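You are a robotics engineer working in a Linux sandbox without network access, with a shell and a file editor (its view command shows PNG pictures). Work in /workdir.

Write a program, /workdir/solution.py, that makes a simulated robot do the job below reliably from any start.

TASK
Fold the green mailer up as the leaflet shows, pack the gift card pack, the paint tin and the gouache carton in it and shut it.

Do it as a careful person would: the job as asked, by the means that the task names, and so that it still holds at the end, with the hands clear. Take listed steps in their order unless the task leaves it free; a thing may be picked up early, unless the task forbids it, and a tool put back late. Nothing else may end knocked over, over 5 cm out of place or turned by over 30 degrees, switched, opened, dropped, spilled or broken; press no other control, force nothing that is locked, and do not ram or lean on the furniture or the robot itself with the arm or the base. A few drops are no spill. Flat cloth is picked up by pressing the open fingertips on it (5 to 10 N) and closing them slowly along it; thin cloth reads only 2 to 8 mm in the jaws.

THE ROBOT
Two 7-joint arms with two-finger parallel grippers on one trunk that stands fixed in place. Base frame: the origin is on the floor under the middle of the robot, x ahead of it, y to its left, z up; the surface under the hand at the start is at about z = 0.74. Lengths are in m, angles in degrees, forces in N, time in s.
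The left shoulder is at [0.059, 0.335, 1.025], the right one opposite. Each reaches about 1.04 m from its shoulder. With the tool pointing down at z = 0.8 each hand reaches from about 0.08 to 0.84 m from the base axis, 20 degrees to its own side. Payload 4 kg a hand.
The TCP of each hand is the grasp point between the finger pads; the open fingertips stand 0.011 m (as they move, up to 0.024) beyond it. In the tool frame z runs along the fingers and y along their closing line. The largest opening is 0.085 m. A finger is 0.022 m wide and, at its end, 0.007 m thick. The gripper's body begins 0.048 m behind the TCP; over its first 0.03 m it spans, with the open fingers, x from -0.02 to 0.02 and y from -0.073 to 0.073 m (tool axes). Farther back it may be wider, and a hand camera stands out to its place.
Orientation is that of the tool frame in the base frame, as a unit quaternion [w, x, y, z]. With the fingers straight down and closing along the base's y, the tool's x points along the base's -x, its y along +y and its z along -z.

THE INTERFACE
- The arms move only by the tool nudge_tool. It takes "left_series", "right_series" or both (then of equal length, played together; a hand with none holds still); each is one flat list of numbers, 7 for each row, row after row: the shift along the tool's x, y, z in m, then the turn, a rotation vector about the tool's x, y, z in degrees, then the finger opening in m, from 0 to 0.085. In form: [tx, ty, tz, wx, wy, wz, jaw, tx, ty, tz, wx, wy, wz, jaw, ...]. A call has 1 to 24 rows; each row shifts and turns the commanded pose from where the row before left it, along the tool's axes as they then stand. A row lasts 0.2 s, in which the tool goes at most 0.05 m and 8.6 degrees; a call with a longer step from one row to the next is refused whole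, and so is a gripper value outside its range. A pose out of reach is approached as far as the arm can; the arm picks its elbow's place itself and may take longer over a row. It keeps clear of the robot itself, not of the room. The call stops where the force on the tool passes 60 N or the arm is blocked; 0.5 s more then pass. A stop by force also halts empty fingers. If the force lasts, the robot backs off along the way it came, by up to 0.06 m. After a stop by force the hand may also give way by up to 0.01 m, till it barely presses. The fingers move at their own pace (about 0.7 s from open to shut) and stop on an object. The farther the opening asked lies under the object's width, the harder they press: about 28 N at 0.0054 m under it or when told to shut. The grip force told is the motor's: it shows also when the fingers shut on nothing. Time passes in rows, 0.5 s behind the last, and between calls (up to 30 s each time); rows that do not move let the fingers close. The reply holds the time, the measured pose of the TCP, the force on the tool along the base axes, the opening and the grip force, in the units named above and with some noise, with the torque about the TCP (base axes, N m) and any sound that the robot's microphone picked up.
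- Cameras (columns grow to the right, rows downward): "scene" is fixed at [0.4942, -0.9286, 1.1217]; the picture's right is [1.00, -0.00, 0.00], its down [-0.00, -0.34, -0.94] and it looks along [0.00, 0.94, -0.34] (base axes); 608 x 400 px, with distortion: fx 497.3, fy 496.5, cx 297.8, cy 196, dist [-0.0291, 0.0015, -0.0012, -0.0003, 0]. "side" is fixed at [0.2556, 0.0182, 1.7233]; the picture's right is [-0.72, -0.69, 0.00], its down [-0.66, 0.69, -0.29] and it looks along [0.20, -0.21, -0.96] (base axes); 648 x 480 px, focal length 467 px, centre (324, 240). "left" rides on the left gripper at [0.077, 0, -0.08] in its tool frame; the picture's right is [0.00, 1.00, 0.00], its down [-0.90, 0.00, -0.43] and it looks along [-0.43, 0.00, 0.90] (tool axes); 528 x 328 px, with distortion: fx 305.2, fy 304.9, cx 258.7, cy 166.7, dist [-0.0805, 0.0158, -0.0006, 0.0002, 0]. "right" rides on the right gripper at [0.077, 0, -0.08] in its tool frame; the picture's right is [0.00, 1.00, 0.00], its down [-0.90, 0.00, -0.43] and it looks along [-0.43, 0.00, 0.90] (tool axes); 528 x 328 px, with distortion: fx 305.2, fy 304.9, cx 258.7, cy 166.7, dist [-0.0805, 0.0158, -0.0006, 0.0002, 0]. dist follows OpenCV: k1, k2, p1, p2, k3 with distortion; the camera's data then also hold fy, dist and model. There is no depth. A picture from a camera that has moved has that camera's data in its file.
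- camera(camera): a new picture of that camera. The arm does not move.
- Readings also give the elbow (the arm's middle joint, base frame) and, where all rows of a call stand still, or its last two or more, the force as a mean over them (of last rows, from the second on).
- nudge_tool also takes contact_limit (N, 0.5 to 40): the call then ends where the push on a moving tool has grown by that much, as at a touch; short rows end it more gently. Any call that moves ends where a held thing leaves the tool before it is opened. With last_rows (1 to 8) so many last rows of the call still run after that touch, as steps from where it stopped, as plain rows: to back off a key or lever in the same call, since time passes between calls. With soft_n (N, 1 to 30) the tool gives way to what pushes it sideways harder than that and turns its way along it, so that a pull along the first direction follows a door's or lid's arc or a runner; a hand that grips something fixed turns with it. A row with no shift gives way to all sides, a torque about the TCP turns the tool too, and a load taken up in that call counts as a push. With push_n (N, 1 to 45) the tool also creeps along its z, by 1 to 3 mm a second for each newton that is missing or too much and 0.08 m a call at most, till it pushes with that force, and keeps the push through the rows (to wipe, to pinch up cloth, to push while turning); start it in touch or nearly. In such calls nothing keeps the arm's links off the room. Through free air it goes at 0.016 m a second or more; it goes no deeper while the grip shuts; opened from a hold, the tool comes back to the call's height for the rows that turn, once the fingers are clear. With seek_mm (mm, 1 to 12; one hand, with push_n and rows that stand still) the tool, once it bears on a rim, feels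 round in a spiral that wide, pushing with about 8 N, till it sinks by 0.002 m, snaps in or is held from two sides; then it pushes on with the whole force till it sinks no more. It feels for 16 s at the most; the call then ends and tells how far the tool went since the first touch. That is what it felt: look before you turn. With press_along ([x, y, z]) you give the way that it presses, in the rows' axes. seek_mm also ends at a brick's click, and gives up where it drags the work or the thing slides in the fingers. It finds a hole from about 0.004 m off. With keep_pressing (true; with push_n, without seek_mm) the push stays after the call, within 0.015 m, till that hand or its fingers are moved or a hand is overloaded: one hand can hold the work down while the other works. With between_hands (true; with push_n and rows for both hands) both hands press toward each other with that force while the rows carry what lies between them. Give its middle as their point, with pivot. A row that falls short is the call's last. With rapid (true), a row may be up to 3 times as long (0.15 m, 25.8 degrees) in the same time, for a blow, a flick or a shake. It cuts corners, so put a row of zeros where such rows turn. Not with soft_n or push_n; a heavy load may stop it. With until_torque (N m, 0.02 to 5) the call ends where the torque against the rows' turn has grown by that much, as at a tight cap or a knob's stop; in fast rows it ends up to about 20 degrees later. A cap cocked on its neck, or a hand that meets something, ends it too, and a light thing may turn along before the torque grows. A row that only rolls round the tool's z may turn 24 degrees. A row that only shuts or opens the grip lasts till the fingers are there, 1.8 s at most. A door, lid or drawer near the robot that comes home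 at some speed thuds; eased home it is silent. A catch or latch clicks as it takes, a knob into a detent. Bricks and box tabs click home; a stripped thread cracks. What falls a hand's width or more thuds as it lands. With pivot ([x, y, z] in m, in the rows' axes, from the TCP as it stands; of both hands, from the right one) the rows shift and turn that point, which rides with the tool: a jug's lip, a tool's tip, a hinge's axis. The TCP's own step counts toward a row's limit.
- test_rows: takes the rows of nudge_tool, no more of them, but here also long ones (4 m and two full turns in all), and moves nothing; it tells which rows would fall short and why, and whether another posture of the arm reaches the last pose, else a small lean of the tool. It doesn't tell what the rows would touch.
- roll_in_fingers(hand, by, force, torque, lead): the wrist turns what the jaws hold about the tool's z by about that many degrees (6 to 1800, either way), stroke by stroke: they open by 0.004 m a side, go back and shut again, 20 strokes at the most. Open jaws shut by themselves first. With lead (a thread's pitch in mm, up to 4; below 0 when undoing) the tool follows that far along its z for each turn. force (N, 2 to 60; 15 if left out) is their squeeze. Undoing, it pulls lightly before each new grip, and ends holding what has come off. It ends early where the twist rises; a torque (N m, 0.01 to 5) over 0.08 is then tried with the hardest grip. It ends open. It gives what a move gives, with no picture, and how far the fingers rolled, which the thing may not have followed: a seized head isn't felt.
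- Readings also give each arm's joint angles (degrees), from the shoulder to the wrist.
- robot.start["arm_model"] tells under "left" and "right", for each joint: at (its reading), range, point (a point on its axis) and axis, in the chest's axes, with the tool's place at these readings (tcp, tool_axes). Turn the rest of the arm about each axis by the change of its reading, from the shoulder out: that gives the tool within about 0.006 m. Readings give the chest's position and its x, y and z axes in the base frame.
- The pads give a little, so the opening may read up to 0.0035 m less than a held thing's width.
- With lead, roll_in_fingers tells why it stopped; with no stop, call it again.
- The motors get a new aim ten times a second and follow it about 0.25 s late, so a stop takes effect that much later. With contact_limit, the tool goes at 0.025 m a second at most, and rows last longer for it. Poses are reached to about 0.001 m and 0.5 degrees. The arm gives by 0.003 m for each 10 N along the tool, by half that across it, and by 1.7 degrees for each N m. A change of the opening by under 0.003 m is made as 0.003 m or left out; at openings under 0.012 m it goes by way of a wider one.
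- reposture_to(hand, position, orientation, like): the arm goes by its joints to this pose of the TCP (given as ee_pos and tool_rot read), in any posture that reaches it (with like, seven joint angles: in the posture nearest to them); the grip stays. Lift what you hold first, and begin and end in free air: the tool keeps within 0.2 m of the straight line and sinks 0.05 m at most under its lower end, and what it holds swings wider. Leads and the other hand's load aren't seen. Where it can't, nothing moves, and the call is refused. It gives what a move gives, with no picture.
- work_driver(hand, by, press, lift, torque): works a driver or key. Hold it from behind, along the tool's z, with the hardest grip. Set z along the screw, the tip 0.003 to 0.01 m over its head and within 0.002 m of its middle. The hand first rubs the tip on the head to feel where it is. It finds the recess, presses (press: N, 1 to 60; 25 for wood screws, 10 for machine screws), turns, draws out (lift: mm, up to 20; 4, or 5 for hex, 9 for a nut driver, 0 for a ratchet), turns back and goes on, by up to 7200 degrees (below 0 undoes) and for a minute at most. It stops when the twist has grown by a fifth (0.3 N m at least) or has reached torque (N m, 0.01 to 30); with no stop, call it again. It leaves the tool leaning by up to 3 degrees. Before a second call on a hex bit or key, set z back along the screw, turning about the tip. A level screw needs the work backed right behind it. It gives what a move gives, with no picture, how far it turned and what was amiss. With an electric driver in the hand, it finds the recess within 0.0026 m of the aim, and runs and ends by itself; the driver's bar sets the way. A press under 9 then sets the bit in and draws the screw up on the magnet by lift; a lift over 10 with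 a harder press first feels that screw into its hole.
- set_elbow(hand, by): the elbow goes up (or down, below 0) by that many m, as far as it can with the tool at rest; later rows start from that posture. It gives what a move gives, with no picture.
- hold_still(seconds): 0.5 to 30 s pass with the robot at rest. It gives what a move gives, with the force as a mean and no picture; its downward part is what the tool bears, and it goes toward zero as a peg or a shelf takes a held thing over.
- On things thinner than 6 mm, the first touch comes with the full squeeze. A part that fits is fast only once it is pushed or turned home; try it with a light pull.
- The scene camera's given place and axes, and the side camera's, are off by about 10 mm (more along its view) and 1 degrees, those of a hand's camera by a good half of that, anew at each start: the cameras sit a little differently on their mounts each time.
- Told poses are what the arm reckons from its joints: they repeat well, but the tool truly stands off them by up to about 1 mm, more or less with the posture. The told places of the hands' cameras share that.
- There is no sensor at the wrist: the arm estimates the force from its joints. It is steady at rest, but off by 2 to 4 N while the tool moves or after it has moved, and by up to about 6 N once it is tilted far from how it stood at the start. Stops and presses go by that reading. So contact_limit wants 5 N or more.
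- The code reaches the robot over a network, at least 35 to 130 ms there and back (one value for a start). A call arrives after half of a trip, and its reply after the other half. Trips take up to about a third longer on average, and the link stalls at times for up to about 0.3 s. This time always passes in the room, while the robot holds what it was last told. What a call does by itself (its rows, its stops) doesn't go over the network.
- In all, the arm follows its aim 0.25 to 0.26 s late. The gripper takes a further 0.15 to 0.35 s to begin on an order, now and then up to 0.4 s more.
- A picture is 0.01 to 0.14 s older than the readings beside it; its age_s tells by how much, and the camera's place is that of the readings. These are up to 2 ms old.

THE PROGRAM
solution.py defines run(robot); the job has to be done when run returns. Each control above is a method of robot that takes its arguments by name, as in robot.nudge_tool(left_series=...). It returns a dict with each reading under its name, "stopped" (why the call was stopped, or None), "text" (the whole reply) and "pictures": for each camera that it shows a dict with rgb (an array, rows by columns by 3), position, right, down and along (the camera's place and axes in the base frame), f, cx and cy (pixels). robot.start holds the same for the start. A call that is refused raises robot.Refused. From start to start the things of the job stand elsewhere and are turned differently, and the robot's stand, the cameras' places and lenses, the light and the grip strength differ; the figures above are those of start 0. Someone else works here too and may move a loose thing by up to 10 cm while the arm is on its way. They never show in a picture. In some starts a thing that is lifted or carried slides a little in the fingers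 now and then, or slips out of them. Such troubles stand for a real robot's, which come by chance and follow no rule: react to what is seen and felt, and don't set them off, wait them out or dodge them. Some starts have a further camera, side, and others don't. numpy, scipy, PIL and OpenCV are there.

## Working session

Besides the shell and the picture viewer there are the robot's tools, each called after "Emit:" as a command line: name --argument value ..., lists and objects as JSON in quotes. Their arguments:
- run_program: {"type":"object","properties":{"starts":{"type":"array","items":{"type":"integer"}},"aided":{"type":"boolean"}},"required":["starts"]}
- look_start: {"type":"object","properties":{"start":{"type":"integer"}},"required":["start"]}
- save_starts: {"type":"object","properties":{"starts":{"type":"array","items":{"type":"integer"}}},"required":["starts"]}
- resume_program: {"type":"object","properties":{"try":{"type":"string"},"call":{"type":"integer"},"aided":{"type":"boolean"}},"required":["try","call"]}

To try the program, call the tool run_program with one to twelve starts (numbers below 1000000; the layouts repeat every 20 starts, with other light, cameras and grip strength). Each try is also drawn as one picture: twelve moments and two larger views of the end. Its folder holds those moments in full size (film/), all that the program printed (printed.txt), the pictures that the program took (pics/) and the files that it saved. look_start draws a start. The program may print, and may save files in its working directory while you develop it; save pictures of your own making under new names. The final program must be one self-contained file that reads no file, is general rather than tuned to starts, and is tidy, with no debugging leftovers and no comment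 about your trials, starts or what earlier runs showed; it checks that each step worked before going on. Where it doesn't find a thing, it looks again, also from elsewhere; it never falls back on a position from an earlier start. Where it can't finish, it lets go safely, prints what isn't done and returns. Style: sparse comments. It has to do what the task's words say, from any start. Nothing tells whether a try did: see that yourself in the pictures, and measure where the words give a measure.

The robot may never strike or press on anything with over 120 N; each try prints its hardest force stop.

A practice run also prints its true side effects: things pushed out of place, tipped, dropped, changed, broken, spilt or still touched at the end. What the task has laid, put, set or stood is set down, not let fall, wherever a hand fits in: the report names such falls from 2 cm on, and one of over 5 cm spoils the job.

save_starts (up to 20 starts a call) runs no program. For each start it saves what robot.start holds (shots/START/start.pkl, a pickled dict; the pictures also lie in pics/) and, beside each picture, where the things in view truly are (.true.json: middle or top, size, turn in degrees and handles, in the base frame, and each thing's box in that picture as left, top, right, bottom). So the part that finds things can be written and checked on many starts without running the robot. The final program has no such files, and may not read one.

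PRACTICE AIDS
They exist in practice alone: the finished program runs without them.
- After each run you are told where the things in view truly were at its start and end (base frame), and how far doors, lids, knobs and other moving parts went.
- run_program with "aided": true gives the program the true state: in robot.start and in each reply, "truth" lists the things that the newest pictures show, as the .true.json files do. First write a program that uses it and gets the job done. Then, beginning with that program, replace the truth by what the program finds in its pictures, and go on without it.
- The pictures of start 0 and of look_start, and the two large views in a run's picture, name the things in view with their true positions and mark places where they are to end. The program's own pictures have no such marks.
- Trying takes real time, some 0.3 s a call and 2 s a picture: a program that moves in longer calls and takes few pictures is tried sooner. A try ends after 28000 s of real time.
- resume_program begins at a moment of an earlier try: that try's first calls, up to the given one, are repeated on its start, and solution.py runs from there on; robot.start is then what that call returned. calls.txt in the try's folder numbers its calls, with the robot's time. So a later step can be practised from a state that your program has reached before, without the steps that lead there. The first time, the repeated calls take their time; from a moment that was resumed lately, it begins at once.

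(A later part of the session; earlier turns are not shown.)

Emit:
run_program --starts '[145,146,150,151,152,153,154,155,156,157,158,159]'

```text
start 145: the program ran to its end; ended at 572 s after 328 calls; force stops 0; side effects: none; picture: runs/094_start145/film.png
truly, at the start (base frame, m): green mailer middle [0.522, -0.192, 0.741], turned -134.0 degrees; gift card pack middle [0.507, 0.229, 0.752], turned -81.0 degrees; green mailer inside top [0.525, -0.194, 0.743], turned -134.0 degrees; paint tin middle [0.418, 0.212, 0.752], turned -76.0 degrees; gouache carton middle [0.588, 0.245, 0.753], turned -77.0 degrees; goods tray middle [0.502, 0.228, 0.745], turned -79.0 degrees; green mailer front wall middle [0.461, -0.133, 0.741], turned to 0.0 degrees (shut 90.0, open 0.0); green mailer back wall middle [0.585, -0.251, 0.741], turned to -0.0 degrees (shut 90.0, open 0.0); green mailer right outer wall middle [0.44, -0.278, 0.741], turned to -0.0 degrees (shut 90.0, open 0.0); green mailer right front ear middle [0.387, -0.212, 0.741], turned to -0.0 degrees (shut 90.0, open 0.0); green mailer right back ear middle [0.508, -0.328, 0.741], turned to 0.0 degrees (shut 90.0, open 0.0); green mailer right wall top middle [0.416, -0.304, 0.741], turned to 0.0 degrees (shut 90.0, open 0.0); green mailer left outer wall middle [0.605, -0.105, 0.741], turned to -0.0 degrees (shut 90.0, open 0.0); green mailer left front ear middle [0.536, -0.055, 0.741], turned to -0.0 degrees (shut 90.0, open 0.0); green mailer left back ear middle [0.658, -0.171, 0.741], turned to 0.0 degrees (shut 90.0, open 0.0); green mailer right inner wall middle [0.392, -0.329, 0.741], turned to 0.0 degrees (shut 90.0, open 0.0)
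truly, at the end (base frame, m): green mailer middle [0.42, -0.21, 0.741], turned -90.0 degrees; gift card pack middle [0.422, -0.233, 0.751], turned 180.0 degrees; green mailer inside top [0.424, -0.21, 0.743], turned -90.0 degrees; paint tin middle [0.422, -0.239, 0.767], turned 180.0 degrees; gouache carton middle [0.419, -0.176, 0.752], turned 180.0 degrees; green mailer left wall top middle [0.42, -0.125, 0.805], turned to 90.4 degrees (shut 90.0, open 0.0); green mailer left outer wall middle [0.42, -0.121, 0.773], turned to 89.6 degrees (shut 90.0, open 0.0); green mailer left lid wing middle [0.422, -0.136, 0.779], turned to 98.1 degrees (shut 90.0, open 0.0); green mailer left front ear middle [0.39, -0.125, 0.772], turned to 89.5 degrees (shut 90.0, open 0.0); green mailer left inner wall middle [0.42, -0.128, 0.773], turned to 89.0 degrees (shut 90.0, open 0.0); green mailer right wall top middle [0.42, -0.295, 0.804], turned to 91.9 degrees (shut 90.0, open 0.0); green mailer left back ear middle [0.45, -0.125, 0.771], turned to 89.5 degrees (shut 90.0, open 0.0); green mailer right front ear middle [0.39, -0.295, 0.772], turned to 89.5 degrees (shut 90.0, open 0.0); green mailer right outer wall middle [0.42, -0.298, 0.773], turned to 89.6 degrees (shut 90.0, open 0.0); green mailer right lid wing middle [0.422, -0.284, 0.779], turned to 97.8 degrees (shut 90.0, open 0.0); green mailer right inner wall middle [0.42, -0.291, 0.773], turned to 87.5 degrees (shut 90.0, open 0.0)
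truly, parts that move: green mailer front wall turns from 90 (shut) to 0 (open) degrees: 0 at the start, 0 to 104.4 on the way, 89.4 at the end; green mailer back wall turns from 90 (shut) to 0 (open) degrees: -0 at the start, -0 to 162.1 on the way, 91 at the end; green mailer right outer wall turns from 90 (shut) to 0 (open) degrees: -0 at the start, -0 to 90.4 on the way, 89.6 at the end; green mailer right front ear turns from 90 (shut) to 0 (open) degrees: -0 at the start, -0 to 155.3 on the way, 89.5 at the end; green mailer right back ear turns from 90 (shut) to 0 (open) degrees: 0 at the start, -77 to 153.7 on the way, 89.5 at the end; green mailer right wall top turns from 90 (shut) to 0 (open) degrees: 0 at the start, 0 to 98.9 on the way, 91.9 at the end; green mailer left outer wall turns from 90 (shut) to 0 (open) degrees: -0 at the start, -0 to 90.4 on the way, 89.6 at the end; green mailer left front ear turns from 90 (shut) to 0 (open) degrees: -0 at the start, -0 to 158.6 on the way, 89.5 at the end
The mailer is folded, packed and shut.

start 146: the program ran to its end; ended at 560 s after 303 calls; force stops 0; side effects: none; picture: runs/094_start146/film.png
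truly, at the start (base frame, m): green mailer middle [0.446, -0.134, 0.741], turned -118.0 degrees; gift card pack middle [0.448, 0.199, 0.752], turned -112.0 degrees; green mailer inside top [0.45, -0.135, 0.743], turned -118.0 degrees; paint tin middle [0.363, 0.23, 0.752], turned -107.0 degrees; gouache carton middle [0.526, 0.172, 0.753], turned -108.0 degrees; goods tray middle [0.443, 0.201, 0.745], turned -110.0 degrees; green mailer back wall middle [0.522, -0.174, 0.741], turned to -0.0 degrees (shut 90.0, open 0.0); green mailer lid middle [0.595, -0.214, 0.741], turned to -0.0 degrees (shut 90.0, open 0.0); green mailer left back ear middle [0.572, -0.078, 0.741], turned to 0.0 degrees (shut 90.0, open 0.0); green mailer right back ear middle [0.469, -0.269, 0.741], turned to 0.0 degrees (shut 90.0, open 0.0); green mailer left lid wing middle [0.643, -0.126, 0.741], turned to 0.0 degrees (shut 90.0, open 0.0); green mailer left outer wall middle [0.503, -0.028, 0.741], turned to -0.0 degrees (shut 90.0, open 0.0); green mailer right lid wing middle [0.548, -0.302, 0.741], turned to 0.0 degrees (shut 90.0, open 0.0); green mailer right outer wall middle [0.389, -0.239, 0.741], turned to -0.0 degrees (shut 90.0, open 0.0); green mailer left wall top middle [0.52, 0.003, 0.741], turned to 0.0 degrees (shut 90.0, open 0.0); green mailer front wall middle [0.371, -0.093, 0.741], turned to 0.0 degrees (shut 90.0, open 0.0)
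truly, at the end (base frame, m): green mailer middle [0.419, -0.208, 0.741], turned -90.0 degrees; gift card pack middle [0.422, -0.229, 0.751], turned -180.0 degrees; green mailer inside top [0.423, -0.208, 0.743], turned -90.0 degrees; paint tin middle [0.424, -0.236, 0.767], turned -180.0 degrees; gouache carton middle [0.425, -0.173, 0.752], turned 180.0 degrees; green mailer left wall top middle [0.419, -0.122, 0.804], turned to 91.1 degrees (shut 90.0, open 0.0); green mailer left outer wall middle [0.419, -0.119, 0.773], turned to 89.6 degrees (shut 90.0, open 0.0); green mailer left lid wing middle [0.42, -0.133, 0.779], turned to 95.7 degrees (shut 90.0, open 0.0); green mailer left inner wall middle [0.419, -0.126, 0.773], turned to 88.3 degrees (shut 90.0, open 0.0); green mailer left front ear middle [0.389, -0.122, 0.772], turned to 89.5 degrees (shut 90.0, open 0.0); green mailer right wall top middle [0.419, -0.293, 0.804], turned to 92.2 degrees (shut 90.0, open 0.0); green mailer left back ear middle [0.449, -0.123, 0.771], turned to 89.5 degrees (shut 90.0, open 0.0); green mailer right front ear middle [0.388, -0.293, 0.772], turned to 89.5 degrees (shut 90.0, open 0.0); green mailer right outer wall middle [0.419, -0.296, 0.773], turned to 89.6 degrees (shut 90.0, open 0.0); green mailer right lid wing middle [0.42, -0.282, 0.779], turned to 95.7 degrees (shut 90.0, open 0.0); green mailer right inner wall middle [0.419, -0.289, 0.773], turned to 87.2 degrees (shut 90.0, open 0.0)
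truly, parts that move: green mailer back wall turns from 90 (shut) to 0 (open) degrees: -0 at the start, -0 to 162.1 on the way, 91.1 at the end; green mailer lid turns from 90 (shut) to 0 (open) degrees: -0 at the start, -60 to 91.4 on the way, 91.3 at the end; green mailer left back ear turns from 90 (shut) to 0 (open) degrees: 0 at the start, -77.1 to 157.1 on the way, 89.5 at the end; green mailer right back ear turns from 90 (shut) to 0 (open) degrees: 0 at the start, -77.1 to 156.5 on the way, 89.5 at the end; green mailer left lid wing turns from 90 (shut) to 0 (open) degrees: 0 at the start, 0 to 168.8 on the way, 95.7 at the end; green mailer left outer wall turns from 90 (shut) to 0 (open) degrees: -0 at the start, -0 to 90.4 on the way, 89.6 at the end; green mailer right lid wing turns from 90 (shut) to 0 (open) degrees: 0 at the start, 0 to 170.2 on the way, 95.7 at the end; green mailer right outer wall turns from 90 (shut) to 0 (open) degrees: -0 at the start, -0 to 90.4 on the way, 89.6 at the end
The mailer is folded, packed and shut.

start 150: the program ran to its end; ended at 596 s after 308 calls; force stops 0; side effects: none; picture: runs/094_start150/film.png
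truly, at the start (base frame, m): green mailer middle [0.468, -0.167, 0.741], turned -112.0 degrees; gift card pack middle [0.447, 0.143, 0.752], turned -85.0 degrees; green mailer inside top [0.472, -0.168, 0.743], turned -112.0 degrees; paint tin middle [0.358, 0.131, 0.752], turned -80.0 degrees; gouache carton middle [0.529, 0.153, 0.753], turned -81.0 degrees; goods tray middle [0.442, 0.142, 0.745], turned -83.0 degrees; green mailer front wall middle [0.389, -0.135, 0.741], turned to 0.0 degrees (shut 90.0, open 0.0); green mailer right front ear middle [0.349, -0.236, 0.741], turned to -0.0 degrees (shut 90.0, open 0.0); green mailer right outer wall middle [0.423, -0.278, 0.741], turned to -0.0 degrees (shut 90.0, open 0.0); green mailer back wall middle [0.548, -0.199, 0.741], turned to -0.0 degrees (shut 90.0, open 0.0); green mailer right wall top middle [0.41, -0.31, 0.741], turned to 0.0 degrees (shut 90.0, open 0.0); green mailer left front ear middle [0.43, -0.034, 0.741], turned to -0.0 degrees (shut 90.0, open 0.0); green mailer right back ear middle [0.506, -0.299, 0.741], turned to 0.0 degrees (shut 90.0, open 0.0); green mailer left outer wall middle [0.513, -0.055, 0.741], turned to -0.0 degrees (shut 90.0, open 0.0); green mailer left inner wall middle [0.538, 0.009, 0.741], turned to 0.0 degrees (shut 90.0, open 0.0); green mailer right inner wall middle [0.398, -0.342, 0.741], turned to 0.0 degrees (shut 90.0, open 0.0)
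truly, at the end (base frame, m): green mailer middle [0.42, -0.207, 0.741], turned -90.0 degrees; gift card pack middle [0.419, -0.232, 0.751], turned 179.0 degrees; green mailer inside top [0.424, -0.207, 0.743], turned -90.0 degrees; paint tin middle [0.421, -0.239, 0.767], turned 179.0 degrees; gouache carton middle [0.422, -0.173, 0.752], turned 179.0 degrees; green mailer left wall top middle [0.42, -0.122, 0.804], turned to 91.8 degrees (shut 90.0, open 0.0); green mailer left outer wall middle [0.42, -0.119, 0.773], turned to 89.6 degrees (shut 90.0, open 0.0); green mailer left lid wing middle [0.421, -0.133, 0.779], turned to 96.3 degrees (shut 90.0, open 0.0); green mailer left inner wall middle [0.42, -0.126, 0.773], turned to 87.6 degrees (shut 90.0, open 0.0); green mailer left front ear middle [0.39, -0.122, 0.772], turned to 89.5 degrees (shut 90.0, open 0.0); green mailer right wall top middle [0.42, -0.292, 0.804], turned to 92.5 degrees (shut 90.0, open 0.0); green mailer left back ear middle [0.45, -0.122, 0.771], turned to 89.5 degrees (shut 90.0, open 0.0); green mailer right front ear middle [0.389, -0.292, 0.772], turned to 89.5 degrees (shut 90.0, open 0.0); green mailer right outer wall middle [0.42, -0.296, 0.773], turned to 89.6 degrees (shut 90.0, open 0.0); green mailer right lid wing middle [0.421, -0.282, 0.779], turned to 96.3 degrees (shut 90.0, open 0.0); green mailer right inner wall middle [0.42, -0.288, 0.773], turned to 86.8 degrees (shut 90.0, open 0.0)
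truly, parts that move: green mailer front wall turns from 90 (shut) to 0 (open) degrees: 0 at the start, 0 to 104.4 on the way, 89.2 at the end; green mailer right front ear turns from 90 (shut) to 0 (open) degrees: -0 at the start, -0 to 155.1 on the way, 89.5 at the end; green mailer right outer wall turns from 90 (shut) to 0 (open) degrees: -0 at the start, -0 to 90.4 on the way, 89.6 at the end; green mailer back wall turns from 90 (shut) to 0 (open) degrees: -0 at the start, -0 to 161.8 on the way, 91.1 at the end; green mailer right wall top turns from 90 (shut) to 0 (open) degrees: 0 at the start, 0 to 98.5 on the way, 92.5 at the end; green mailer left front ear turns from 90 (shut) to 0 (open) degrees: -0 at the start, -0 to 156.6 on the way, 89.5 at the end; green mailer right back ear turns from 90 (shut) to 0 (open) degrees: 0 at the start, -76.2 to 155.9 on the way, 89.5 at the end; green mailer left outer wall turns from 90 (shut) to 0 (open) degrees: -0 at the start, -0 to 90.4 on the way, 89.6 at the end
The mailer is folded, packed and shut.

start 151: the program ran to its end; ended at 579 s after 312 calls; force stops 0; side effects: none; picture: runs/094_start151/film.png
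truly, at the start (base frame, m): green mailer middle [0.379, -0.17, 0.741], turned -45.0 degrees; gift card pack middle [0.42, 0.194, 0.752], turned -101.0 degrees; green mailer inside top [0.382, -0.167, 0.743], turned -45.0 degrees; paint tin middle [0.331, 0.208, 0.752], turned -96.0 degrees; gouache carton middle [0.502, 0.182, 0.753], turned -97.0 degrees; green mailer back wall middle [0.44, -0.109, 0.741], turned to -0.0 degrees (shut 90.0, open 0.0); goods tray middle [0.415, 0.195, 0.745], turned -99.0 degrees; green mailer right back ear middle [0.516, -0.187, 0.741], turned to 0.0 degrees (shut 90.0, open 0.0); green mailer lid middle [0.499, -0.05, 0.741], turned to -0.0 degrees (shut 90.0, open 0.0); green mailer right outer wall middle [0.465, -0.255, 0.741], turned to -0.0 degrees (shut 90.0, open 0.0); green mailer left back ear middle [0.361, -0.034, 0.741], turned to 0.0 degrees (shut 90.0, open 0.0); green mailer right lid wing middle [0.57, -0.12, 0.741], turned to 0.0 degrees (shut 90.0, open 0.0); green mailer right wall top middle [0.489, -0.279, 0.741], turned to 0.0 degrees (shut 90.0, open 0.0); green mailer left outer wall middle [0.294, -0.086, 0.741], turned to -0.0 degrees (shut 90.0, open 0.0); green mailer front wall middle [0.319, -0.231, 0.741], turned to 0.0 degrees (shut 90.0, open 0.0); green mailer left lid wing middle [0.428, 0.021, 0.741], turned to 0.0 degrees (shut 90.0, open 0.0)
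truly, at the end (base frame, m): green mailer middle [0.42, -0.207, 0.741], turned -90.0 degrees; gift card pack middle [0.423, -0.227, 0.751], turned 179.0 degrees; green mailer inside top [0.424, -0.207, 0.743], turned -90.0 degrees; paint tin middle [0.424, -0.234, 0.767], turned 180.0 degrees; gouache carton middle [0.42, -0.172, 0.752], turned 180.0 degrees; green mailer left wall top middle [0.42, -0.122, 0.804], turned to 91.7 degrees (shut 90.0, open 0.0); green mailer left outer wall middle [0.42, -0.119, 0.773], turned to 89.6 degrees (shut 90.0, open 0.0); green mailer left lid wing middle [0.421, -0.133, 0.779], turned to 97.9 degrees (shut 90.0, open 0.0); green mailer left inner wall middle [0.42, -0.126, 0.773], turned to 87.7 degrees (shut 90.0, open 0.0); green mailer left front ear middle [0.39, -0.122, 0.772], turned to 89.5 degrees (shut 90.0, open 0.0); green mailer right wall top middle [0.421, -0.292, 0.804], turned to 92.9 degrees (shut 90.0, open 0.0); green mailer left back ear middle [0.45, -0.122, 0.771], turned to 89.5 degrees (shut 90.0, open 0.0); green mailer right front ear middle [0.39, -0.292, 0.772], turned to 89.5 degrees (shut 90.0, open 0.0); green mailer right outer wall middle [0.421, -0.296, 0.773], turned to 89.6 degrees (shut 90.0, open 0.0); green mailer right lid wing middle [0.422, -0.281, 0.779], turned to 97.6 degrees (shut 90.0, open 0.0); green mailer right inner wall middle [0.421, -0.289, 0.773], turned to 86.4 degrees (shut 90.0, open 0.0)
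truly, parts that move: green mailer back wall turns from 90 (shut) to 0 (open) degrees: -0 at the start, -0 to 161.7 on the way, 91.1 at the end; green mailer right back ear turns from 90 (shut) to 0 (open) degrees: 0 at the start, -75.8 to 150.5 on the way, 89.5 at the end; green mailer lid turns from 90 (shut) to 0 (open) degrees: -0 at the start, -59.5 to 91.4 on the way, 91.4 at the end; green mailer right outer wall turns from 90 (shut) to 0 (open) degrees: -0 at the start, -0 to 90.4 on the way, 89.6 at the end; green mailer left back ear turns from 90 (shut) to 0 (open) degrees: 0 at the start, -75.8 to 155.6 on the way, 89.5 at the end; green mailer right lid wing turns from 90 (shut) to 0 (open) degrees: 0 at the start, 0 to 171.1 on the way, 97.6 at the end; green mailer right wall top turns from 90 (shut) to 0 (open) degrees: 0 at the start, 0 to 99.2 on the way, 92.9 at the end; green mailer left outer wall turns from 90 (shut) to 0 (open) degrees: -0 at the start, -0 to 90.4 on the way, 89.6 at the end
The mailer is folded, packed and shut.

start 152: the program ran to its end; ended at 574 s after 303 calls; force stops 0; side effects: none; picture: runs/094_start152/film.png
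truly, at the start (base frame, m): green mailer middle [0.355, -0.195, 0.741], turned -75.0 degrees; gift card pack middle [0.411, 0.167, 0.752], turned -101.0 degrees; green mailer inside top [0.358, -0.194, 0.743], turned -75.0 degrees; paint tin middle [0.322, 0.181, 0.752], turned -96.0 degrees; gouache carton middle [0.493, 0.155, 0.753], turned -97.0 degrees; green mailer right lid wing middle [0.544, -0.249, 0.741], turned to 0.0 degrees (shut 90.0, open 0.0); green mailer lid middle [0.519, -0.152, 0.741], turned to -0.0 degrees (shut 90.0, open 0.0); green mailer right back ear middle [0.463, -0.279, 0.741], turned to 0.0 degrees (shut 90.0, open 0.0); green mailer back wall middle [0.438, -0.173, 0.741], turned to -0.0 degrees (shut 90.0, open 0.0); green mailer tuck flap middle [0.596, -0.132, 0.741], turned to -0.0 degrees (shut 90.0, open 0.0); green mailer right outer wall middle [0.385, -0.311, 0.741], turned to -0.0 degrees (shut 90.0, open 0.0); green mailer left lid wing middle [0.493, -0.055, 0.741], turned to 0.0 degrees (shut 90.0, open 0.0); green mailer right wall top middle [0.394, -0.345, 0.741], turned to 0.0 degrees (shut 90.0, open 0.0); green mailer left back ear middle [0.409, -0.068, 0.741], turned to 0.0 degrees (shut 90.0, open 0.0); goods tray middle [0.406, 0.168, 0.745], turned -99.0 degrees; green mailer right inner wall middle [0.402, -0.378, 0.741], turned to 0.0 degrees (shut 90.0, open 0.0)
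truly, at the end (base frame, m): green mailer middle [0.419, -0.208, 0.741], turned -90.0 degrees; gift card pack middle [0.422, -0.233, 0.751], turned -180.0 degrees; green mailer inside top [0.423, -0.208, 0.743], turned -90.0 degrees; paint tin middle [0.425, -0.239, 0.767], turned -179.0 degrees; gouache carton middle [0.424, -0.174, 0.752], turned -180.0 degrees; green mailer left wall top middle [0.419, -0.123, 0.804], turned to 91.7 degrees (shut 90.0, open 0.0); green mailer left outer wall middle [0.419, -0.119, 0.773], turned to 89.6 degrees (shut 90.0, open 0.0); green mailer left lid wing middle [0.42, -0.133, 0.779], turned to 95.7 degrees (shut 90.0, open 0.0); green mailer left inner wall middle [0.419, -0.126, 0.773], turned to 87.6 degrees (shut 90.0, open 0.0); green mailer left front ear middle [0.388, -0.123, 0.772], turned to 89.5 degrees (shut 90.0, open 0.0); green mailer right wall top middle [0.42, -0.293, 0.804], turned to 92.7 degrees (shut 90.0, open 0.0); green mailer left back ear middle [0.448, -0.123, 0.771], turned to 89.5 degrees (shut 90.0, open 0.0); green mailer right front ear middle [0.389, -0.293, 0.772], turned to 89.5 degrees (shut 90.0, open 0.0); green mailer right outer wall middle [0.42, -0.296, 0.773], turned to 89.6 degrees (shut 90.0, open 0.0); green mailer right lid wing middle [0.421, -0.283, 0.779], turned to 95.2 degrees (shut 90.0, open 0.0); green mailer right inner wall middle [0.42, -0.289, 0.773], turned to 86.7 degrees (shut 90.0, open 0.0)
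truly, parts that move: green mailer right lid wing turns from 90 (shut) to 0 (open) degrees: 0 at the start, 0 to 167.3 on the way, 95.2 at the end; green mailer lid turns from 90 (shut) to 0 (open) degrees: -0 at the start, -59.7 to 91.4 on the way, 91.4 at the end; green mailer right back ear turns from 90 (shut) to 0 (open) degrees: 0 at the start, -76.4 to 150.8 on the way, 89.5 at the end; green mailer back wall turns from 90 (shut) to 0 (open) degrees: -0 at the start, -0 to 161.9 on the way, 91.1 at the end; green mailer tuck flap turns from 90 (shut) to 0 (open) degrees: -0 at the start, -0.6 to 117.6 on the way, 88.2 at the end; green mailer right outer wall turns from 90 (shut) to 0 (open) degrees: -0 at the start, -0 to 90.4 on the way, 89.6 at the end; green mailer left lid wing turns from 90 (shut) to 0 (open) degrees: 0 at the start, 0 to 168.7 on the way, 95.7 at the end; green mailer right wall top turns from 90 (shut) to 0 (open) degrees: 0 at the start, 0 to 99.3 on the way, 92.7 at the end
The mailer is folded, packed and shut.

start 153: the program ran to its end; ended at 574 s after 311 calls; force stops 0; side effects: none; picture: runs/094_start153/film.png
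truly, at the start (base frame, m): green mailer middle [0.419, -0.145, 0.741], turned -150.0 degrees; gift card pack middle [0.393, 0.14, 0.752], turned -86.0 degrees; green mailer inside top [0.421, -0.148, 0.743], turned -150.0 degrees; paint tin middle [0.304, 0.13, 0.752], turned -81.0 degrees; gouache carton middle [0.476, 0.149, 0.753], turned -82.0 degrees; green mailer back wall middle [0.461, -0.219, 0.741], turned to -0.0 degrees (shut 90.0, open 0.0); green mailer lid middle [0.503, -0.292, 0.741], turned to -0.0 degrees (shut 90.0, open 0.0); green mailer left back ear middle [0.555, -0.164, 0.741], turned to 0.0 degrees (shut 90.0, open 0.0); green mailer left lid wing middle [0.59, -0.243, 0.741], turned to 0.0 degrees (shut 90.0, open 0.0); green mailer right back ear middle [0.366, -0.272, 0.741], turned to 0.0 degrees (shut 90.0, open 0.0); green mailer right lid wing middle [0.415, -0.342, 0.741], turned to 0.0 degrees (shut 90.0, open 0.0); green mailer tuck flap middle [0.542, -0.362, 0.741], turned to -0.0 degrees (shut 90.0, open 0.0); green mailer left outer wall middle [0.523, -0.086, 0.741], turned to -0.0 degrees (shut 90.0, open 0.0); green mailer left wall top middle [0.553, -0.068, 0.741], turned to 0.0 degrees (shut 90.0, open 0.0); green mailer right outer wall middle [0.314, -0.204, 0.741], turned to -0.0 degrees (shut 90.0, open 0.0); goods tray middle [0.388, 0.14, 0.745], turned -84.0 degrees
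truly, at the end (base frame, m): green mailer middle [0.42, -0.21, 0.741], turned -90.0 degrees; gift card pack middle [0.421, -0.234, 0.751], turned 179.0 degrees; green mailer inside top [0.424, -0.21, 0.743], turned -90.0 degrees; paint tin middle [0.422, -0.238, 0.767], turned 180.0 degrees; gouache carton middle [0.42, -0.175, 0.752], turned 180.0 degrees; green mailer left wall top middle [0.421, -0.125, 0.804], turned to 91.7 degrees (shut 90.0, open 0.0); green mailer left outer wall middle [0.421, -0.121, 0.773], turned to 89.6 degrees (shut 90.0, open 0.0); green mailer left lid wing middle [0.422, -0.135, 0.779], turned to 94.8 degrees (shut 90.0, open 0.0); green mailer left inner wall middle [0.421, -0.128, 0.773], turned to 87.6 degrees (shut 90.0, open 0.0); green mailer left front ear middle [0.39, -0.125, 0.772], turned to 89.5 degrees (shut 90.0, open 0.0); green mailer right wall top middle [0.42, -0.295, 0.804], turned to 92.4 degrees (shut 90.0, open 0.0); green mailer left back ear middle [0.45, -0.125, 0.771], turned to 89.5 degrees (shut 90.0, open 0.0); green mailer right front ear middle [0.389, -0.295, 0.772], turned to 89.5 degrees (shut 90.0, open 0.0); green mailer right outer wall middle [0.42, -0.298, 0.773], turned to 89.6 degrees (shut 90.0, open 0.0); green mailer right lid wing middle [0.421, -0.285, 0.779], turned to 94.7 degrees (shut 90.0, open 0.0); green mailer right inner wall middle [0.42, -0.291, 0.773], turned to 87.0 degrees (shut 90.0, open 0.0)
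truly, parts that move: green mailer back wall turns from 90 (shut) to 0 (open) degrees: -0 at the start, -0 to 162 on the way, 91.1 at the end; green mailer lid turns from 90 (shut) to 0 (open) degrees: -0 at the start, -59.6 to 91.4 on the way, 91.3 at the end; green mailer left back ear turns from 90 (shut) to 0 (open) degrees: 0 at the start, -76.9 to 156 on the way, 89.5 at the end; green mailer left lid wing turns from 90 (shut) to 0 (open) degrees: 0 at the start, 0 to 169.5 on the way, 94.8 at the end; green mailer right back ear turns from 90 (shut) to 0 (open) degrees: 0 at the start, -76.9 to 154 on the way, 89.5 at the end; green mailer right lid wing turns from 90 (shut) to 0 (open) degrees: 0 at the start, 0 to 169.7 on the way, 94.7 at the end; green mailer tuck flap turns from 90 (shut) to 0 (open) degrees: -0 at the start, -0.6 to 116.8 on the way, 88.3 at the end; green mailer left outer wall turns from 90 (shut) to 0 (open) degrees: -0 at the start, -0 to 90.4 on the way, 89.6 at the end
The mailer is folded, packed and shut.

start 154: the program ran to its end; ended at 573 s after 312 calls; force stops 0; side effects: none; picture: runs/094_start154/film.png
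truly, at the start (base frame, m): green mailer middle [0.484, -0.192, 0.741], turned -160.0 degrees; gift card pack middle [0.507, 0.187, 0.752], turned -87.0 degrees; green mailer inside top [0.485, -0.195, 0.743], turned -160.0 degrees; paint tin middle [0.417, 0.179, 0.752], turned -82.0 degrees; gouache carton middle [0.589, 0.195, 0.753], turned -83.0 degrees; green mailer left outer wall middle [0.597, -0.151, 0.741], turned to -0.0 degrees (shut 90.0, open 0.0); green mailer front wall middle [0.455, -0.111, 0.741], turned to 0.0 degrees (shut 90.0, open 0.0); green mailer left front ear middle [0.558, -0.076, 0.741], turned to -0.0 degrees (shut 90.0, open 0.0); green mailer back wall middle [0.513, -0.272, 0.741], turned to -0.0 degrees (shut 90.0, open 0.0); green mailer left wall top middle [0.63, -0.139, 0.741], turned to 0.0 degrees (shut 90.0, open 0.0); green mailer left back ear middle [0.615, -0.234, 0.741], turned to 0.0 degrees (shut 90.0, open 0.0); goods tray middle [0.502, 0.187, 0.745], turned -85.0 degrees; green mailer left inner wall middle [0.662, -0.128, 0.741], turned to 0.0 degrees (shut 90.0, open 0.0); green mailer right outer wall middle [0.371, -0.232, 0.741], turned to -0.0 degrees (shut 90.0, open 0.0); green mailer right front ear middle [0.353, -0.149, 0.741], turned to -0.0 degrees (shut 90.0, open 0.0); green mailer right back ear middle [0.41, -0.307, 0.741], turned to 0.0 degrees (shut 90.0, open 0.0)
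truly, at the end (base frame, m): green mailer middle [0.419, -0.209, 0.741], turned -90.0 degrees; gift card pack middle [0.418, -0.228, 0.751], turned 180.0 degrees; green mailer inside top [0.423, -0.209, 0.743], turned -90.0 degrees; paint tin middle [0.415, -0.237, 0.767], turned 180.0 degrees; gouache carton middle [0.417, -0.176, 0.752], turned 180.0 degrees; green mailer left wall top middle [0.419, -0.124, 0.805], turned to 89.7 degrees (shut 90.0, open 0.0); green mailer left outer wall middle [0.419, -0.121, 0.773], turned to 89.6 degrees (shut 90.0, open 0.0); green mailer left lid wing middle [0.42, -0.135, 0.779], turned to 97.4 degrees (shut 90.0, open 0.0); green mailer left inner wall middle [0.419, -0.128, 0.774], turned to 89.6 degrees (shut 90.0, open 0.0); green mailer left front ear middle [0.388, -0.124, 0.772], turned to 89.5 degrees (shut 90.0, open 0.0); green mailer right wall top middle [0.419, -0.294, 0.804], turned to 92.1 degrees (shut 90.0, open 0.0); green mailer left back ear middle [0.449, -0.124, 0.771], turned to 89.5 degrees (shut 90.0, open 0.0); green mailer right front ear middle [0.389, -0.294, 0.772], turned to 89.5 degrees (shut 90.0, open 0.0); green mailer right outer wall middle [0.419, -0.298, 0.773], turned to 89.6 degrees (shut 90.0, open 0.0); green mailer right lid wing middle [0.42, -0.283, 0.779], turned to 97.4 degrees (shut 90.0, open 0.0); green mailer right inner wall middle [0.419, -0.291, 0.773], turned to 87.2 degrees (shut 90.0, open 0.0)
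truly, parts that move: green mailer left outer wall turns from 90 (shut) to 0 (open) degrees: -0 at the start, -0 to 90.4 on the way, 89.6 at the end; green mailer front wall turns from 90 (shut) to 0 (open) degrees: 0 at the start, 0 to 104.5 on the way, 89.3 at the end; green mailer left front ear turns from 90 (shut) to 0 (open) degrees: -0 at the start, -0 to 156.6 on the way, 89.5 at the end; green mailer back wall turns from 90 (shut) to 0 (open) degrees: -0 at the start, -0 to 161.9 on the way, 91.1 at the end; green mailer left wall top turns from 90 (shut) to 0 (open) degrees: 0 at the start, 0 to 99.5 on the way, 89.7 at the end; green mailer left back ear turns from 90 (shut) to 0 (open) degrees: 0 at the start, -76.6 to 154.1 on the way, 89.5 at the end; green mailer left inner wall turns from 90 (shut) to 0 (open) degrees: 0 at the start, 0 to 107.7 on the way, 89.6 at the end; green mailer right outer wall turns from 90 (shut) to 0 (open) degrees: -0 at the start, -0 to 90.4 on the way, 89.6 at the end
The mailer is folded, packed and shut.

start 155: the program ran to its end; ended at 606 s after 311 calls; force stops 0; side effects: none; picture: runs/094_start155/film.png
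truly, at the start (base frame, m): green mailer middle [0.455, -0.055, 0.741], turned -56.0 degrees; gift card pack middle [0.478, 0.287, 0.752], turned -93.0 degrees; green mailer inside top [0.458, -0.053, 0.743], turned -56.0 degrees; paint tin middle [0.388, 0.288, 0.752], turned -88.0 degrees; gouache carton middle [0.561, 0.285, 0.753], turned -89.0 degrees; goods tray middle [0.473, 0.287, 0.745], turned -91.0 degrees; green mailer front wall middle [0.384, -0.103, 0.741], turned to 0.0 degrees (shut 90.0, open 0.0); green mailer right outer wall middle [0.522, -0.154, 0.741], turned to -0.0 degrees (shut 90.0, open 0.0); green mailer back wall middle [0.525, -0.007, 0.741], turned to -0.0 degrees (shut 90.0, open 0.0); green mailer right front ear middle [0.446, -0.192, 0.741], turned to -0.0 degrees (shut 90.0, open 0.0); green mailer right back ear middle [0.585, -0.098, 0.741], turned to 0.0 degrees (shut 90.0, open 0.0); green mailer right wall top middle [0.541, -0.183, 0.741], turned to 0.0 degrees (shut 90.0, open 0.0); green mailer left outer wall middle [0.387, 0.044, 0.741], turned to -0.0 degrees (shut 90.0, open 0.0); green mailer left front ear middle [0.324, -0.012, 0.741], turned to -0.0 degrees (shut 90.0, open 0.0); green mailer left back ear middle [0.463, 0.082, 0.741], turned to 0.0 degrees (shut 90.0, open 0.0); green mailer right inner wall middle [0.56, -0.212, 0.741], turned to 0.0 degrees (shut 90.0, open 0.0)
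truly, at the end (base frame, m): green mailer middle [0.42, -0.207, 0.741], turned -90.0 degrees; gift card pack middle [0.421, -0.233, 0.751], turned -180.0 degrees; green mailer inside top [0.424, -0.207, 0.743], turned -90.0 degrees; paint tin middle [0.421, -0.239, 0.767], turned -180.0 degrees; gouache carton middle [0.421, -0.173, 0.752], turned 180.0 degrees; green mailer left wall top middle [0.42, -0.122, 0.804], turned to 91.8 degrees (shut 90.0, open 0.0); green mailer left outer wall middle [0.42, -0.119, 0.773], turned to 89.6 degrees (shut 90.0, open 0.0); green mailer left lid wing middle [0.421, -0.133, 0.779], turned to 96.6 degrees (shut 90.0, open 0.0); green mailer left inner wall middle [0.42, -0.126, 0.773], turned to 87.6 degrees (shut 90.0, open 0.0); green mailer left front ear middle [0.39, -0.122, 0.772], turned to 89.5 degrees (shut 90.0, open 0.0); green mailer right wall top middle [0.419, -0.292, 0.804], turned to 92.4 degrees (shut 90.0, open 0.0); green mailer left back ear middle [0.45, -0.122, 0.771], turned to 89.5 degrees (shut 90.0, open 0.0); green mailer right front ear middle [0.389, -0.292, 0.772], turned to 89.5 degrees (shut 90.0, open 0.0); green mailer right outer wall middle [0.419, -0.296, 0.773], turned to 89.6 degrees (shut 90.0, open 0.0); green mailer right lid wing middle [0.421, -0.282, 0.779], turned to 95.0 degrees (shut 90.0, open 0.0); green mailer right inner wall middle [0.419, -0.289, 0.773], turned to 87.0 degrees (shut 90.0, open 0.0)
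truly, parts that move: green mailer front wall turns from 90 (shut) to 0 (open) degrees: 0 at the start, 0 to 104.4 on the way, 89.3 at the end; green mailer right outer wall turns from 90 (shut) to 0 (open) degrees: -0 at the start, -0 to 90.4 on the way, 89.6 at the end; green mailer back wall turns from 90 (shut) to 0 (open) degrees: -0 at the start, -0 to 161.8 on the way, 91.1 at the end; green mailer right front ear turns from 90 (shut) to 0 (open) degrees: -0 at the start, -0 to 159.8 on the way, 89.5 at the end; green mailer right back ear turns from 90 (shut) to 0 (open) degrees: 0 at the start, -76.3 to 150.3 on the way, 89.5 at the end; green mailer right wall top turns from 90 (shut) to 0 (open) degrees: 0 at the start, 0 to 99.3 on the way, 92.4 at the end; green mailer left outer wall turns from 90 (shut) to 0 (open) degrees: -0 at the start, -0 to 90.4 on the way, 89.6 at the end; green mailer left front ear turns from 90 (shut) to 0 (open) degrees: -0 at the start, -0 to 155.5 on the way, 89.5 at the end
The mailer is folded, packed and shut.

start 156: the program ran to its end; ended at 561 s after 316 calls; force stops 0; side effects: none; picture: runs/094_start156/film.png
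truly, at the start (base frame, m): green mailer middle [0.482, -0.187, 0.741], turned -59.0 degrees; gift card pack middle [0.476, 0.202, 0.752], turned -109.0 degrees; green mailer inside top [0.485, -0.185, 0.743], turned -59.0 degrees; paint tin middle [0.39, 0.229, 0.752], turned -104.0 degrees; gouache carton middle [0.555, 0.178, 0.753], turned -105.0 degrees; goods tray middle [0.471, 0.204, 0.745], turned -107.0 degrees; green mailer back wall middle [0.556, -0.143, 0.741], turned to -0.0 degrees (shut 90.0, open 0.0); green mailer right outer wall middle [0.543, -0.29, 0.741], turned to -0.0 degrees (shut 90.0, open 0.0); green mailer front wall middle [0.409, -0.231, 0.741], turned to 0.0 degrees (shut 90.0, open 0.0); green mailer right back ear middle [0.61, -0.238, 0.741], turned to 0.0 degrees (shut 90.0, open 0.0); green mailer right front ear middle [0.465, -0.324, 0.741], turned to -0.0 degrees (shut 90.0, open 0.0); green mailer right wall top middle [0.561, -0.32, 0.741], turned to 0.0 degrees (shut 90.0, open 0.0); green mailer left outer wall middle [0.421, -0.084, 0.741], turned to -0.0 degrees (shut 90.0, open 0.0); green mailer left back ear middle [0.499, -0.051, 0.741], turned to 0.0 degrees (shut 90.0, open 0.0); green mailer lid middle [0.628, -0.101, 0.741], turned to -0.0 degrees (shut 90.0, open 0.0); green mailer left front ear middle [0.354, -0.137, 0.741], turned to -0.0 degrees (shut 90.0, open 0.0)
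truly, at the end (base frame, m): green mailer middle [0.42, -0.207, 0.741], turned -90.0 degrees; gift card pack middle [0.42, -0.233, 0.751], turned 179.0 degrees; green mailer inside top [0.424, -0.207, 0.743], turned -90.0 degrees; paint tin middle [0.422, -0.238, 0.767], turned 179.0 degrees; gouache carton middle [0.421, -0.174, 0.752], turned 180.0 degrees; green mailer left wall top middle [0.42, -0.122, 0.804], turned to 91.8 degrees (shut 90.0, open 0.0); green mailer left outer wall middle [0.42, -0.118, 0.773], turned to 89.6 degrees (shut 90.0, open 0.0); green mailer left lid wing middle [0.421, -0.132, 0.779], turned to 96.1 degrees (shut 90.0, open 0.0); green mailer left inner wall middle [0.42, -0.126, 0.773], turned to 87.6 degrees (shut 90.0, open 0.0); green mailer left front ear middle [0.39, -0.122, 0.772], turned to 89.5 degrees (shut 90.0, open 0.0); green mailer left back ear middle [0.45, -0.122, 0.771], turned to 89.5 degrees (shut 90.0, open 0.0); green mailer right wall top middle [0.42, -0.292, 0.805], turned to 89.7 degrees (shut 90.0, open 0.0); green mailer right front ear middle [0.389, -0.292, 0.772], turned to 89.5 degrees (shut 90.0, open 0.0); green mailer right outer wall middle [0.42, -0.296, 0.773], turned to 89.6 degrees (shut 90.0, open 0.0); green mailer right lid wing middle [0.421, -0.281, 0.779], turned to 97.7 degrees (shut 90.0, open 0.0); green mailer right inner wall middle [0.42, -0.288, 0.774], turned to 89.7 degrees (shut 90.0, open 0.0)
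truly, parts that move: green mailer back wall turns from 90 (shut) to 0 (open) degrees: -0 at the start, -0 to 161.9 on the way, 91 at the end; green mailer right outer wall turns from 90 (shut) to 0 (open) degrees: -0 at the start, -0 to 90.4 on the way, 89.6 at the end; green mailer front wall turns from 90 (shut) to 0 (open) degrees: 0 at the start, 0 to 104.5 on the way, 89.4 at the end; green mailer right back ear turns from 90 (shut) to 0 (open) degrees: 0 at the start, -76.4 to 153 on the way, 89.5 at the end; green mailer right front ear turns from 90 (shut) to 0 (open) degrees: -0 at the start, -0 to 155.5 on the way, 89.5 at the end; green mailer right wall top turns from 90 (shut) to 0 (open) degrees: 0 at the start, 0 to 99.2 on the way, 89.7 at the end; green mailer left outer wall turns from 90 (shut) to 0 (open) degrees: -0 at the start, -0 to 90.4 on the way, 89.6 at the end; green mailer left back ear turns from 90 (shut) to 0 (open) degrees: 0 at the start, -76.4 to 156.7 on the way, 89.5 at the end
The mailer is folded, packed and shut.

start 157: the program ran to its end; ended at 571 s after 301 calls; force stops 0; side effects: none; picture: runs/094_start157/film.png
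truly, at the start (base frame, m): green mailer middle [0.487, -0.17, 0.741], turned -63.0 degrees; gift card pack middle [0.464, 0.161, 0.752], turned -83.0 degrees; green mailer inside top [0.491, -0.168, 0.743], turned -63.0 degrees; paint tin middle [0.375, 0.147, 0.752], turned -78.0 degrees; gouache carton middle [0.546, 0.174, 0.753], turned -79.0 degrees; green mailer back wall middle [0.564, -0.131, 0.741], turned to -0.0 degrees (shut 90.0, open 0.0); green mailer right outer wall middle [0.541, -0.277, 0.741], turned to -0.0 degrees (shut 90.0, open 0.0); green mailer front wall middle [0.411, -0.208, 0.741], turned to 0.0 degrees (shut 90.0, open 0.0); green mailer right back ear middle [0.611, -0.229, 0.741], turned to 0.0 degrees (shut 90.0, open 0.0); green mailer left back ear middle [0.513, -0.035, 0.741], turned to 0.0 degrees (shut 90.0, open 0.0); green mailer left outer wall middle [0.433, -0.063, 0.741], turned to -0.0 degrees (shut 90.0, open 0.0); green mailer right wall top middle [0.557, -0.308, 0.741], turned to 0.0 degrees (shut 90.0, open 0.0); green mailer lid middle [0.638, -0.094, 0.741], turned to -0.0 degrees (shut 90.0, open 0.0); green mailer right front ear middle [0.461, -0.305, 0.741], turned to -0.0 degrees (shut 90.0, open 0.0); green mailer left front ear middle [0.363, -0.111, 0.741], turned to -0.0 degrees (shut 90.0, open 0.0); green mailer right lid wing middle [0.684, -0.183, 0.741], turned to 0.0 degrees (shut 90.0, open 0.0)
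truly, at the end (base frame, m): green mailer middle [0.42, -0.208, 0.741], turned -90.0 degrees; gift card pack middle [0.42, -0.234, 0.751], turned 180.0 degrees; green mailer inside top [0.424, -0.208, 0.743], turned -90.0 degrees; paint tin middle [0.421, -0.24, 0.767], turned 179.0 degrees; gouache carton middle [0.422, -0.174, 0.752], turned 180.0 degrees; green mailer left wall top middle [0.42, -0.123, 0.805], turned to 89.5 degrees (shut 90.0, open 0.0); green mailer left outer wall middle [0.42, -0.12, 0.773], turned to 89.6 degrees (shut 90.0, open 0.0); green mailer left inner wall middle [0.42, -0.127, 0.774], turned to 89.8 degrees (shut 90.0, open 0.0); green mailer left lid wing middle [0.422, -0.135, 0.779], turned to 98.3 degrees (shut 90.0, open 0.0); green mailer left front ear middle [0.39, -0.123, 0.772], turned to 89.5 degrees (shut 90.0, open 0.0); green mailer right wall top middle [0.42, -0.293, 0.805], turned to 90.0 degrees (shut 90.0, open 0.0); green mailer left back ear middle [0.45, -0.123, 0.771], turned to 89.5 degrees (shut 90.0, open 0.0); green mailer right front ear middle [0.39, -0.293, 0.772], turned to 89.5 degrees (shut 90.0, open 0.0); green mailer right outer wall middle [0.42, -0.297, 0.773], turned to 89.6 degrees (shut 90.0, open 0.0); green mailer right lid wing middle [0.421, -0.282, 0.779], turned to 98.5 degrees (shut 90.0, open 0.0); green mailer right inner wall middle [0.42, -0.29, 0.774], turned to 89.3 degrees (shut 90.0, open 0.0)
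truly, parts that move: green mailer back wall turns from 90 (shut) to 0 (open) degrees: -0 at the start, -0 to 162.1 on the way, 91 at the end; green mailer right outer wall turns from 90 (shut) to 0 (open) degrees: -0 at the start, -0 to 90.4 on the way, 89.6 at the end; green mailer front wall turns from 90 (shut) to 0 (open) degrees: 0 at the start, 0 to 104.5 on the way, 89.4 at the end; green mailer right back ear turns from 90 (shut) to 0 (open) degrees: 0 at the start, -77.3 to 156 on the way, 89.5 at the end; green mailer left back ear turns from 90 (shut) to 0 (open) degrees: 0 at the start, -77.3 to 155.2 on the way, 89.5 at the end; green mailer left outer wall turns from 90 (shut) to 0 (open) degrees: -0 at the start, -0 to 90.4 on the way, 89.6 at the end; green mailer right wall top turns from 90 (shut) to 0 (open) degrees: 0 at the start, 0 to 98 on the way, 90 at the end; green mailer lid turns from 90 (shut) to 0 (open) degrees: -0 at the start, -59.6 to 91.5 on the way, 91.5 at the end
The mailer is folded, packed and shut.

start 158: the program ran to its end; ended at 565 s after 299 calls; force stops 0; side effects: none; picture: runs/094_start158/film.png
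truly, at the start (base frame, m): green mailer middle [0.416, -0.098, 0.741], turned -71.0 degrees; gift card pack middle [0.486, 0.291, 0.752], turned -78.0 degrees; green mailer inside top [0.42, -0.096, 0.743], turned -71.0 degrees; paint tin middle [0.398, 0.269, 0.752], turned -73.0 degrees; gouache carton middle [0.566, 0.311, 0.753], turned -74.0 degrees; green mailer left outer wall middle [0.377, 0.016, 0.741], turned to -0.0 degrees (shut 90.0, open 0.0); green mailer left front ear middle [0.301, -0.022, 0.741], turned to -0.0 degrees (shut 90.0, open 0.0); green mailer left wall top middle [0.365, 0.049, 0.741], turned to 0.0 degrees (shut 90.0, open 0.0); green mailer front wall middle [0.335, -0.126, 0.741], turned to 0.0 degrees (shut 90.0, open 0.0); green mailer left back ear middle [0.46, 0.032, 0.741], turned to 0.0 degrees (shut 90.0, open 0.0); green mailer left inner wall middle [0.354, 0.081, 0.741], turned to 0.0 degrees (shut 90.0, open 0.0); green mailer back wall middle [0.497, -0.07, 0.741], turned to -0.0 degrees (shut 90.0, open 0.0); goods tray middle [0.481, 0.29, 0.745], turned -76.0 degrees; green mailer right front ear middle [0.372, -0.228, 0.741], turned to -0.0 degrees (shut 90.0, open 0.0); green mailer right outer wall middle [0.455, -0.211, 0.741], turned to -0.0 degrees (shut 90.0, open 0.0); green mailer left lid wing middle [0.543, 0.052, 0.741], turned to 0.0 degrees (shut 90.0, open 0.0)
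truly, at the end (base frame, m): green mailer middle [0.419, -0.207, 0.741], turned -90.0 degrees; gift card pack middle [0.42, -0.227, 0.751], turned 179.0 degrees; green mailer inside top [0.423, -0.207, 0.743], turned -90.0 degrees; paint tin middle [0.421, -0.235, 0.767], turned 179.0 degrees; gouache carton middle [0.418, -0.172, 0.752], turned 180.0 degrees; green mailer left wall top middle [0.419, -0.122, 0.805], turned to 89.8 degrees (shut 90.0, open 0.0); green mailer left outer wall middle [0.419, -0.118, 0.773], turned to 89.6 degrees (shut 90.0, open 0.0); green mailer left lid wing middle [0.421, -0.133, 0.779], turned to 96.8 degrees (shut 90.0, open 0.0); green mailer left inner wall middle [0.419, -0.125, 0.774], turned to 89.5 degrees (shut 90.0, open 0.0); green mailer left front ear middle [0.389, -0.122, 0.772], turned to 89.5 degrees (shut 90.0, open 0.0); green mailer left back ear middle [0.449, -0.122, 0.771], turned to 89.5 degrees (shut 90.0, open 0.0); green mailer right wall top middle [0.419, -0.292, 0.804], turned to 90.8 degrees (shut 90.0, open 0.0); green mailer right front ear middle [0.388, -0.292, 0.772], turned to 89.5 degrees (shut 90.0, open 0.0); green mailer right outer wall middle [0.419, -0.295, 0.773], turned to 89.6 degrees (shut 90.0, open 0.0); green mailer right lid wing middle [0.42, -0.281, 0.779], turned to 96.4 degrees (shut 90.0, open 0.0); green mailer right inner wall middle [0.419, -0.288, 0.773], turned to 88.5 degrees (shut 90.0, open 0.0)
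truly, parts that move: green mailer left outer wall turns from 90 (shut) to 0 (open) degrees: -0 at the start, -0 to 90.5 on the way, 89.6 at the end; green mailer left front ear turns from 90 (shut) to 0 (open) degrees: -0 at the start, -0 to 154.6 on the way, 89.5 at the end; green mailer left wall top turns from 90 (shut) to 0 (open) degrees: 0 at the start, 0 to 99.3 on the way, 89.8 at the end; green mailer front wall turns from 90 (shut) to 0 (open) degrees: 0 at the start, 0 to 104.6 on the way, 89.4 at the end; green mailer left back ear turns from 90 (shut) to 0 (open) degrees: 0 at the start, -76.4 to 153.2 on the way, 89.5 at the end; green mailer left inner wall turns from 90 (shut) to 0 (open) degrees: 0 at the start, 0 to 108.6 on the way, 89.5 at the end; green mailer back wall turns from 90 (shut) to 0 (open) degrees: -0 at the start, -0 to 161.9 on the way, 91 at the end; green mailer right front ear turns from 90 (shut) to 0 (open) degrees: -0 at the start, -0 to 157.2 on the way, 89.5 at the end
The mailer is folded, packed and shut.

start 159: the program ran to its end; ended at 558 s after 295 calls; force stops 0; side effects: none; picture: runs/094_start159/film.png
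truly, at the start (base frame, m): green mailer middle [0.437, -0.145, 0.741], turned -130.0 degrees; gift card pack middle [0.486, 0.19, 0.752], turned -78.0 degrees; green mailer inside top [0.44, -0.147, 0.743], turned -130.0 degrees; paint tin middle [0.399, 0.169, 0.752], turned -73.0 degrees; gouache carton middle [0.567, 0.209, 0.753], turned -74.0 degrees; goods tray middle [0.482, 0.189, 0.745], turned -76.0 degrees; green mailer front wall middle [0.372, -0.09, 0.741], turned to 0.0 degrees (shut 90.0, open 0.0); green mailer left outer wall middle [0.514, -0.053, 0.741], turned to -0.0 degrees (shut 90.0, open 0.0); green mailer left inner wall middle [0.559, 0.001, 0.741], turned to 0.0 degrees (shut 90.0, open 0.0); green mailer back wall middle [0.503, -0.2, 0.741], turned to -0.0 degrees (shut 90.0, open 0.0); green mailer left front ear middle [0.443, -0.007, 0.741], turned to -0.0 degrees (shut 90.0, open 0.0); green mailer left back ear middle [0.572, -0.115, 0.741], turned to 0.0 degrees (shut 90.0, open 0.0); green mailer left wall top middle [0.537, -0.026, 0.741], turned to 0.0 degrees (shut 90.0, open 0.0); green mailer right outer wall middle [0.36, -0.237, 0.741], turned to -0.0 degrees (shut 90.0, open 0.0); green mailer right front ear middle [0.303, -0.174, 0.741], turned to -0.0 degrees (shut 90.0, open 0.0); green mailer right back ear middle [0.432, -0.282, 0.741], turned to 0.0 degrees (shut 90.0, open 0.0)
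truly, at the end (base frame, m): green mailer middle [0.421, -0.209, 0.741], turned -90.0 degrees; gift card pack middle [0.423, -0.232, 0.751], turned -180.0 degrees; green mailer inside top [0.425, -0.209, 0.743], turned -90.0 degrees; paint tin middle [0.421, -0.239, 0.767], turned -180.0 degrees; gouache carton middle [0.421, -0.175, 0.752], turned -180.0 degrees; green mailer left wall top middle [0.421, -0.124, 0.804], turned to 91.8 degrees (shut 90.0, open 0.0); green mailer left outer wall middle [0.421, -0.121, 0.773], turned to 89.6 degrees (shut 90.0, open 0.0); green mailer left lid wing middle [0.422, -0.136, 0.779], turned to 98.5 degrees (shut 90.0, open 0.0); green mailer left inner wall middle [0.421, -0.128, 0.773], turned to 87.6 degrees (shut 90.0, open 0.0); green mailer left front ear middle [0.39, -0.124, 0.772], turned to 89.5 degrees (shut 90.0, open 0.0); green mailer right wall top middle [0.421, -0.294, 0.804], turned to 92.3 degrees (shut 90.0, open 0.0); green mailer left back ear middle [0.45, -0.124, 0.771], turned to 89.5 degrees (shut 90.0, open 0.0); green mailer right front ear middle [0.39, -0.294, 0.772], turned to 89.5 degrees (shut 90.0, open 0.0); green mailer right outer wall middle [0.421, -0.298, 0.773], turned to 89.6 degrees (shut 90.0, open 0.0); green mailer right lid wing middle [0.422, -0.283, 0.779], turned to 98.0 degrees (shut 90.0, open 0.0); green mailer right inner wall middle [0.421, -0.291, 0.773], turned to 87.1 degrees (shut 90.0, open 0.0)
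truly, parts that move: green mailer front wall turns from 90 (shut) to 0 (open) degrees: 0 at the start, 0 to 103.4 on the way, 89.3 at the end; green mailer left outer wall turns from 90 (shut) to 0 (open) degrees: -0 at the start, -0 to 90.4 on the way, 89.6 at the end; green mailer left inner wall turns from 90 (shut) to 0 (open) degrees: 0 at the start, 0 to 109 on the way, 87.6 at the end; green mailer back wall turns from 90 (shut) to 0 (open) degrees: -0 at the start, -0 to 161.7 on the way, 91 at the end; green mailer left front ear turns from 90 (shut) to 0 (open) degrees: -0 at the start, -0 to 156.9 on the way, 89.5 at the end; green mailer left back ear turns from 90 (shut) to 0 (open) degrees: 0 at the start, -75.9 to 154.8 on the way, 89.5 at the end; green mailer left wall top turns from 90 (shut) to 0 (open) degrees: 0 at the start, 0 to 99.6 on the way, 91.8 at the end; green mailer right outer wall turns from 90 (shut) to 0 (open) degrees: -0 at the start, -0 to 90.4 on the way, 89.6 at the end
The mailer is folded, packed and shut.
```

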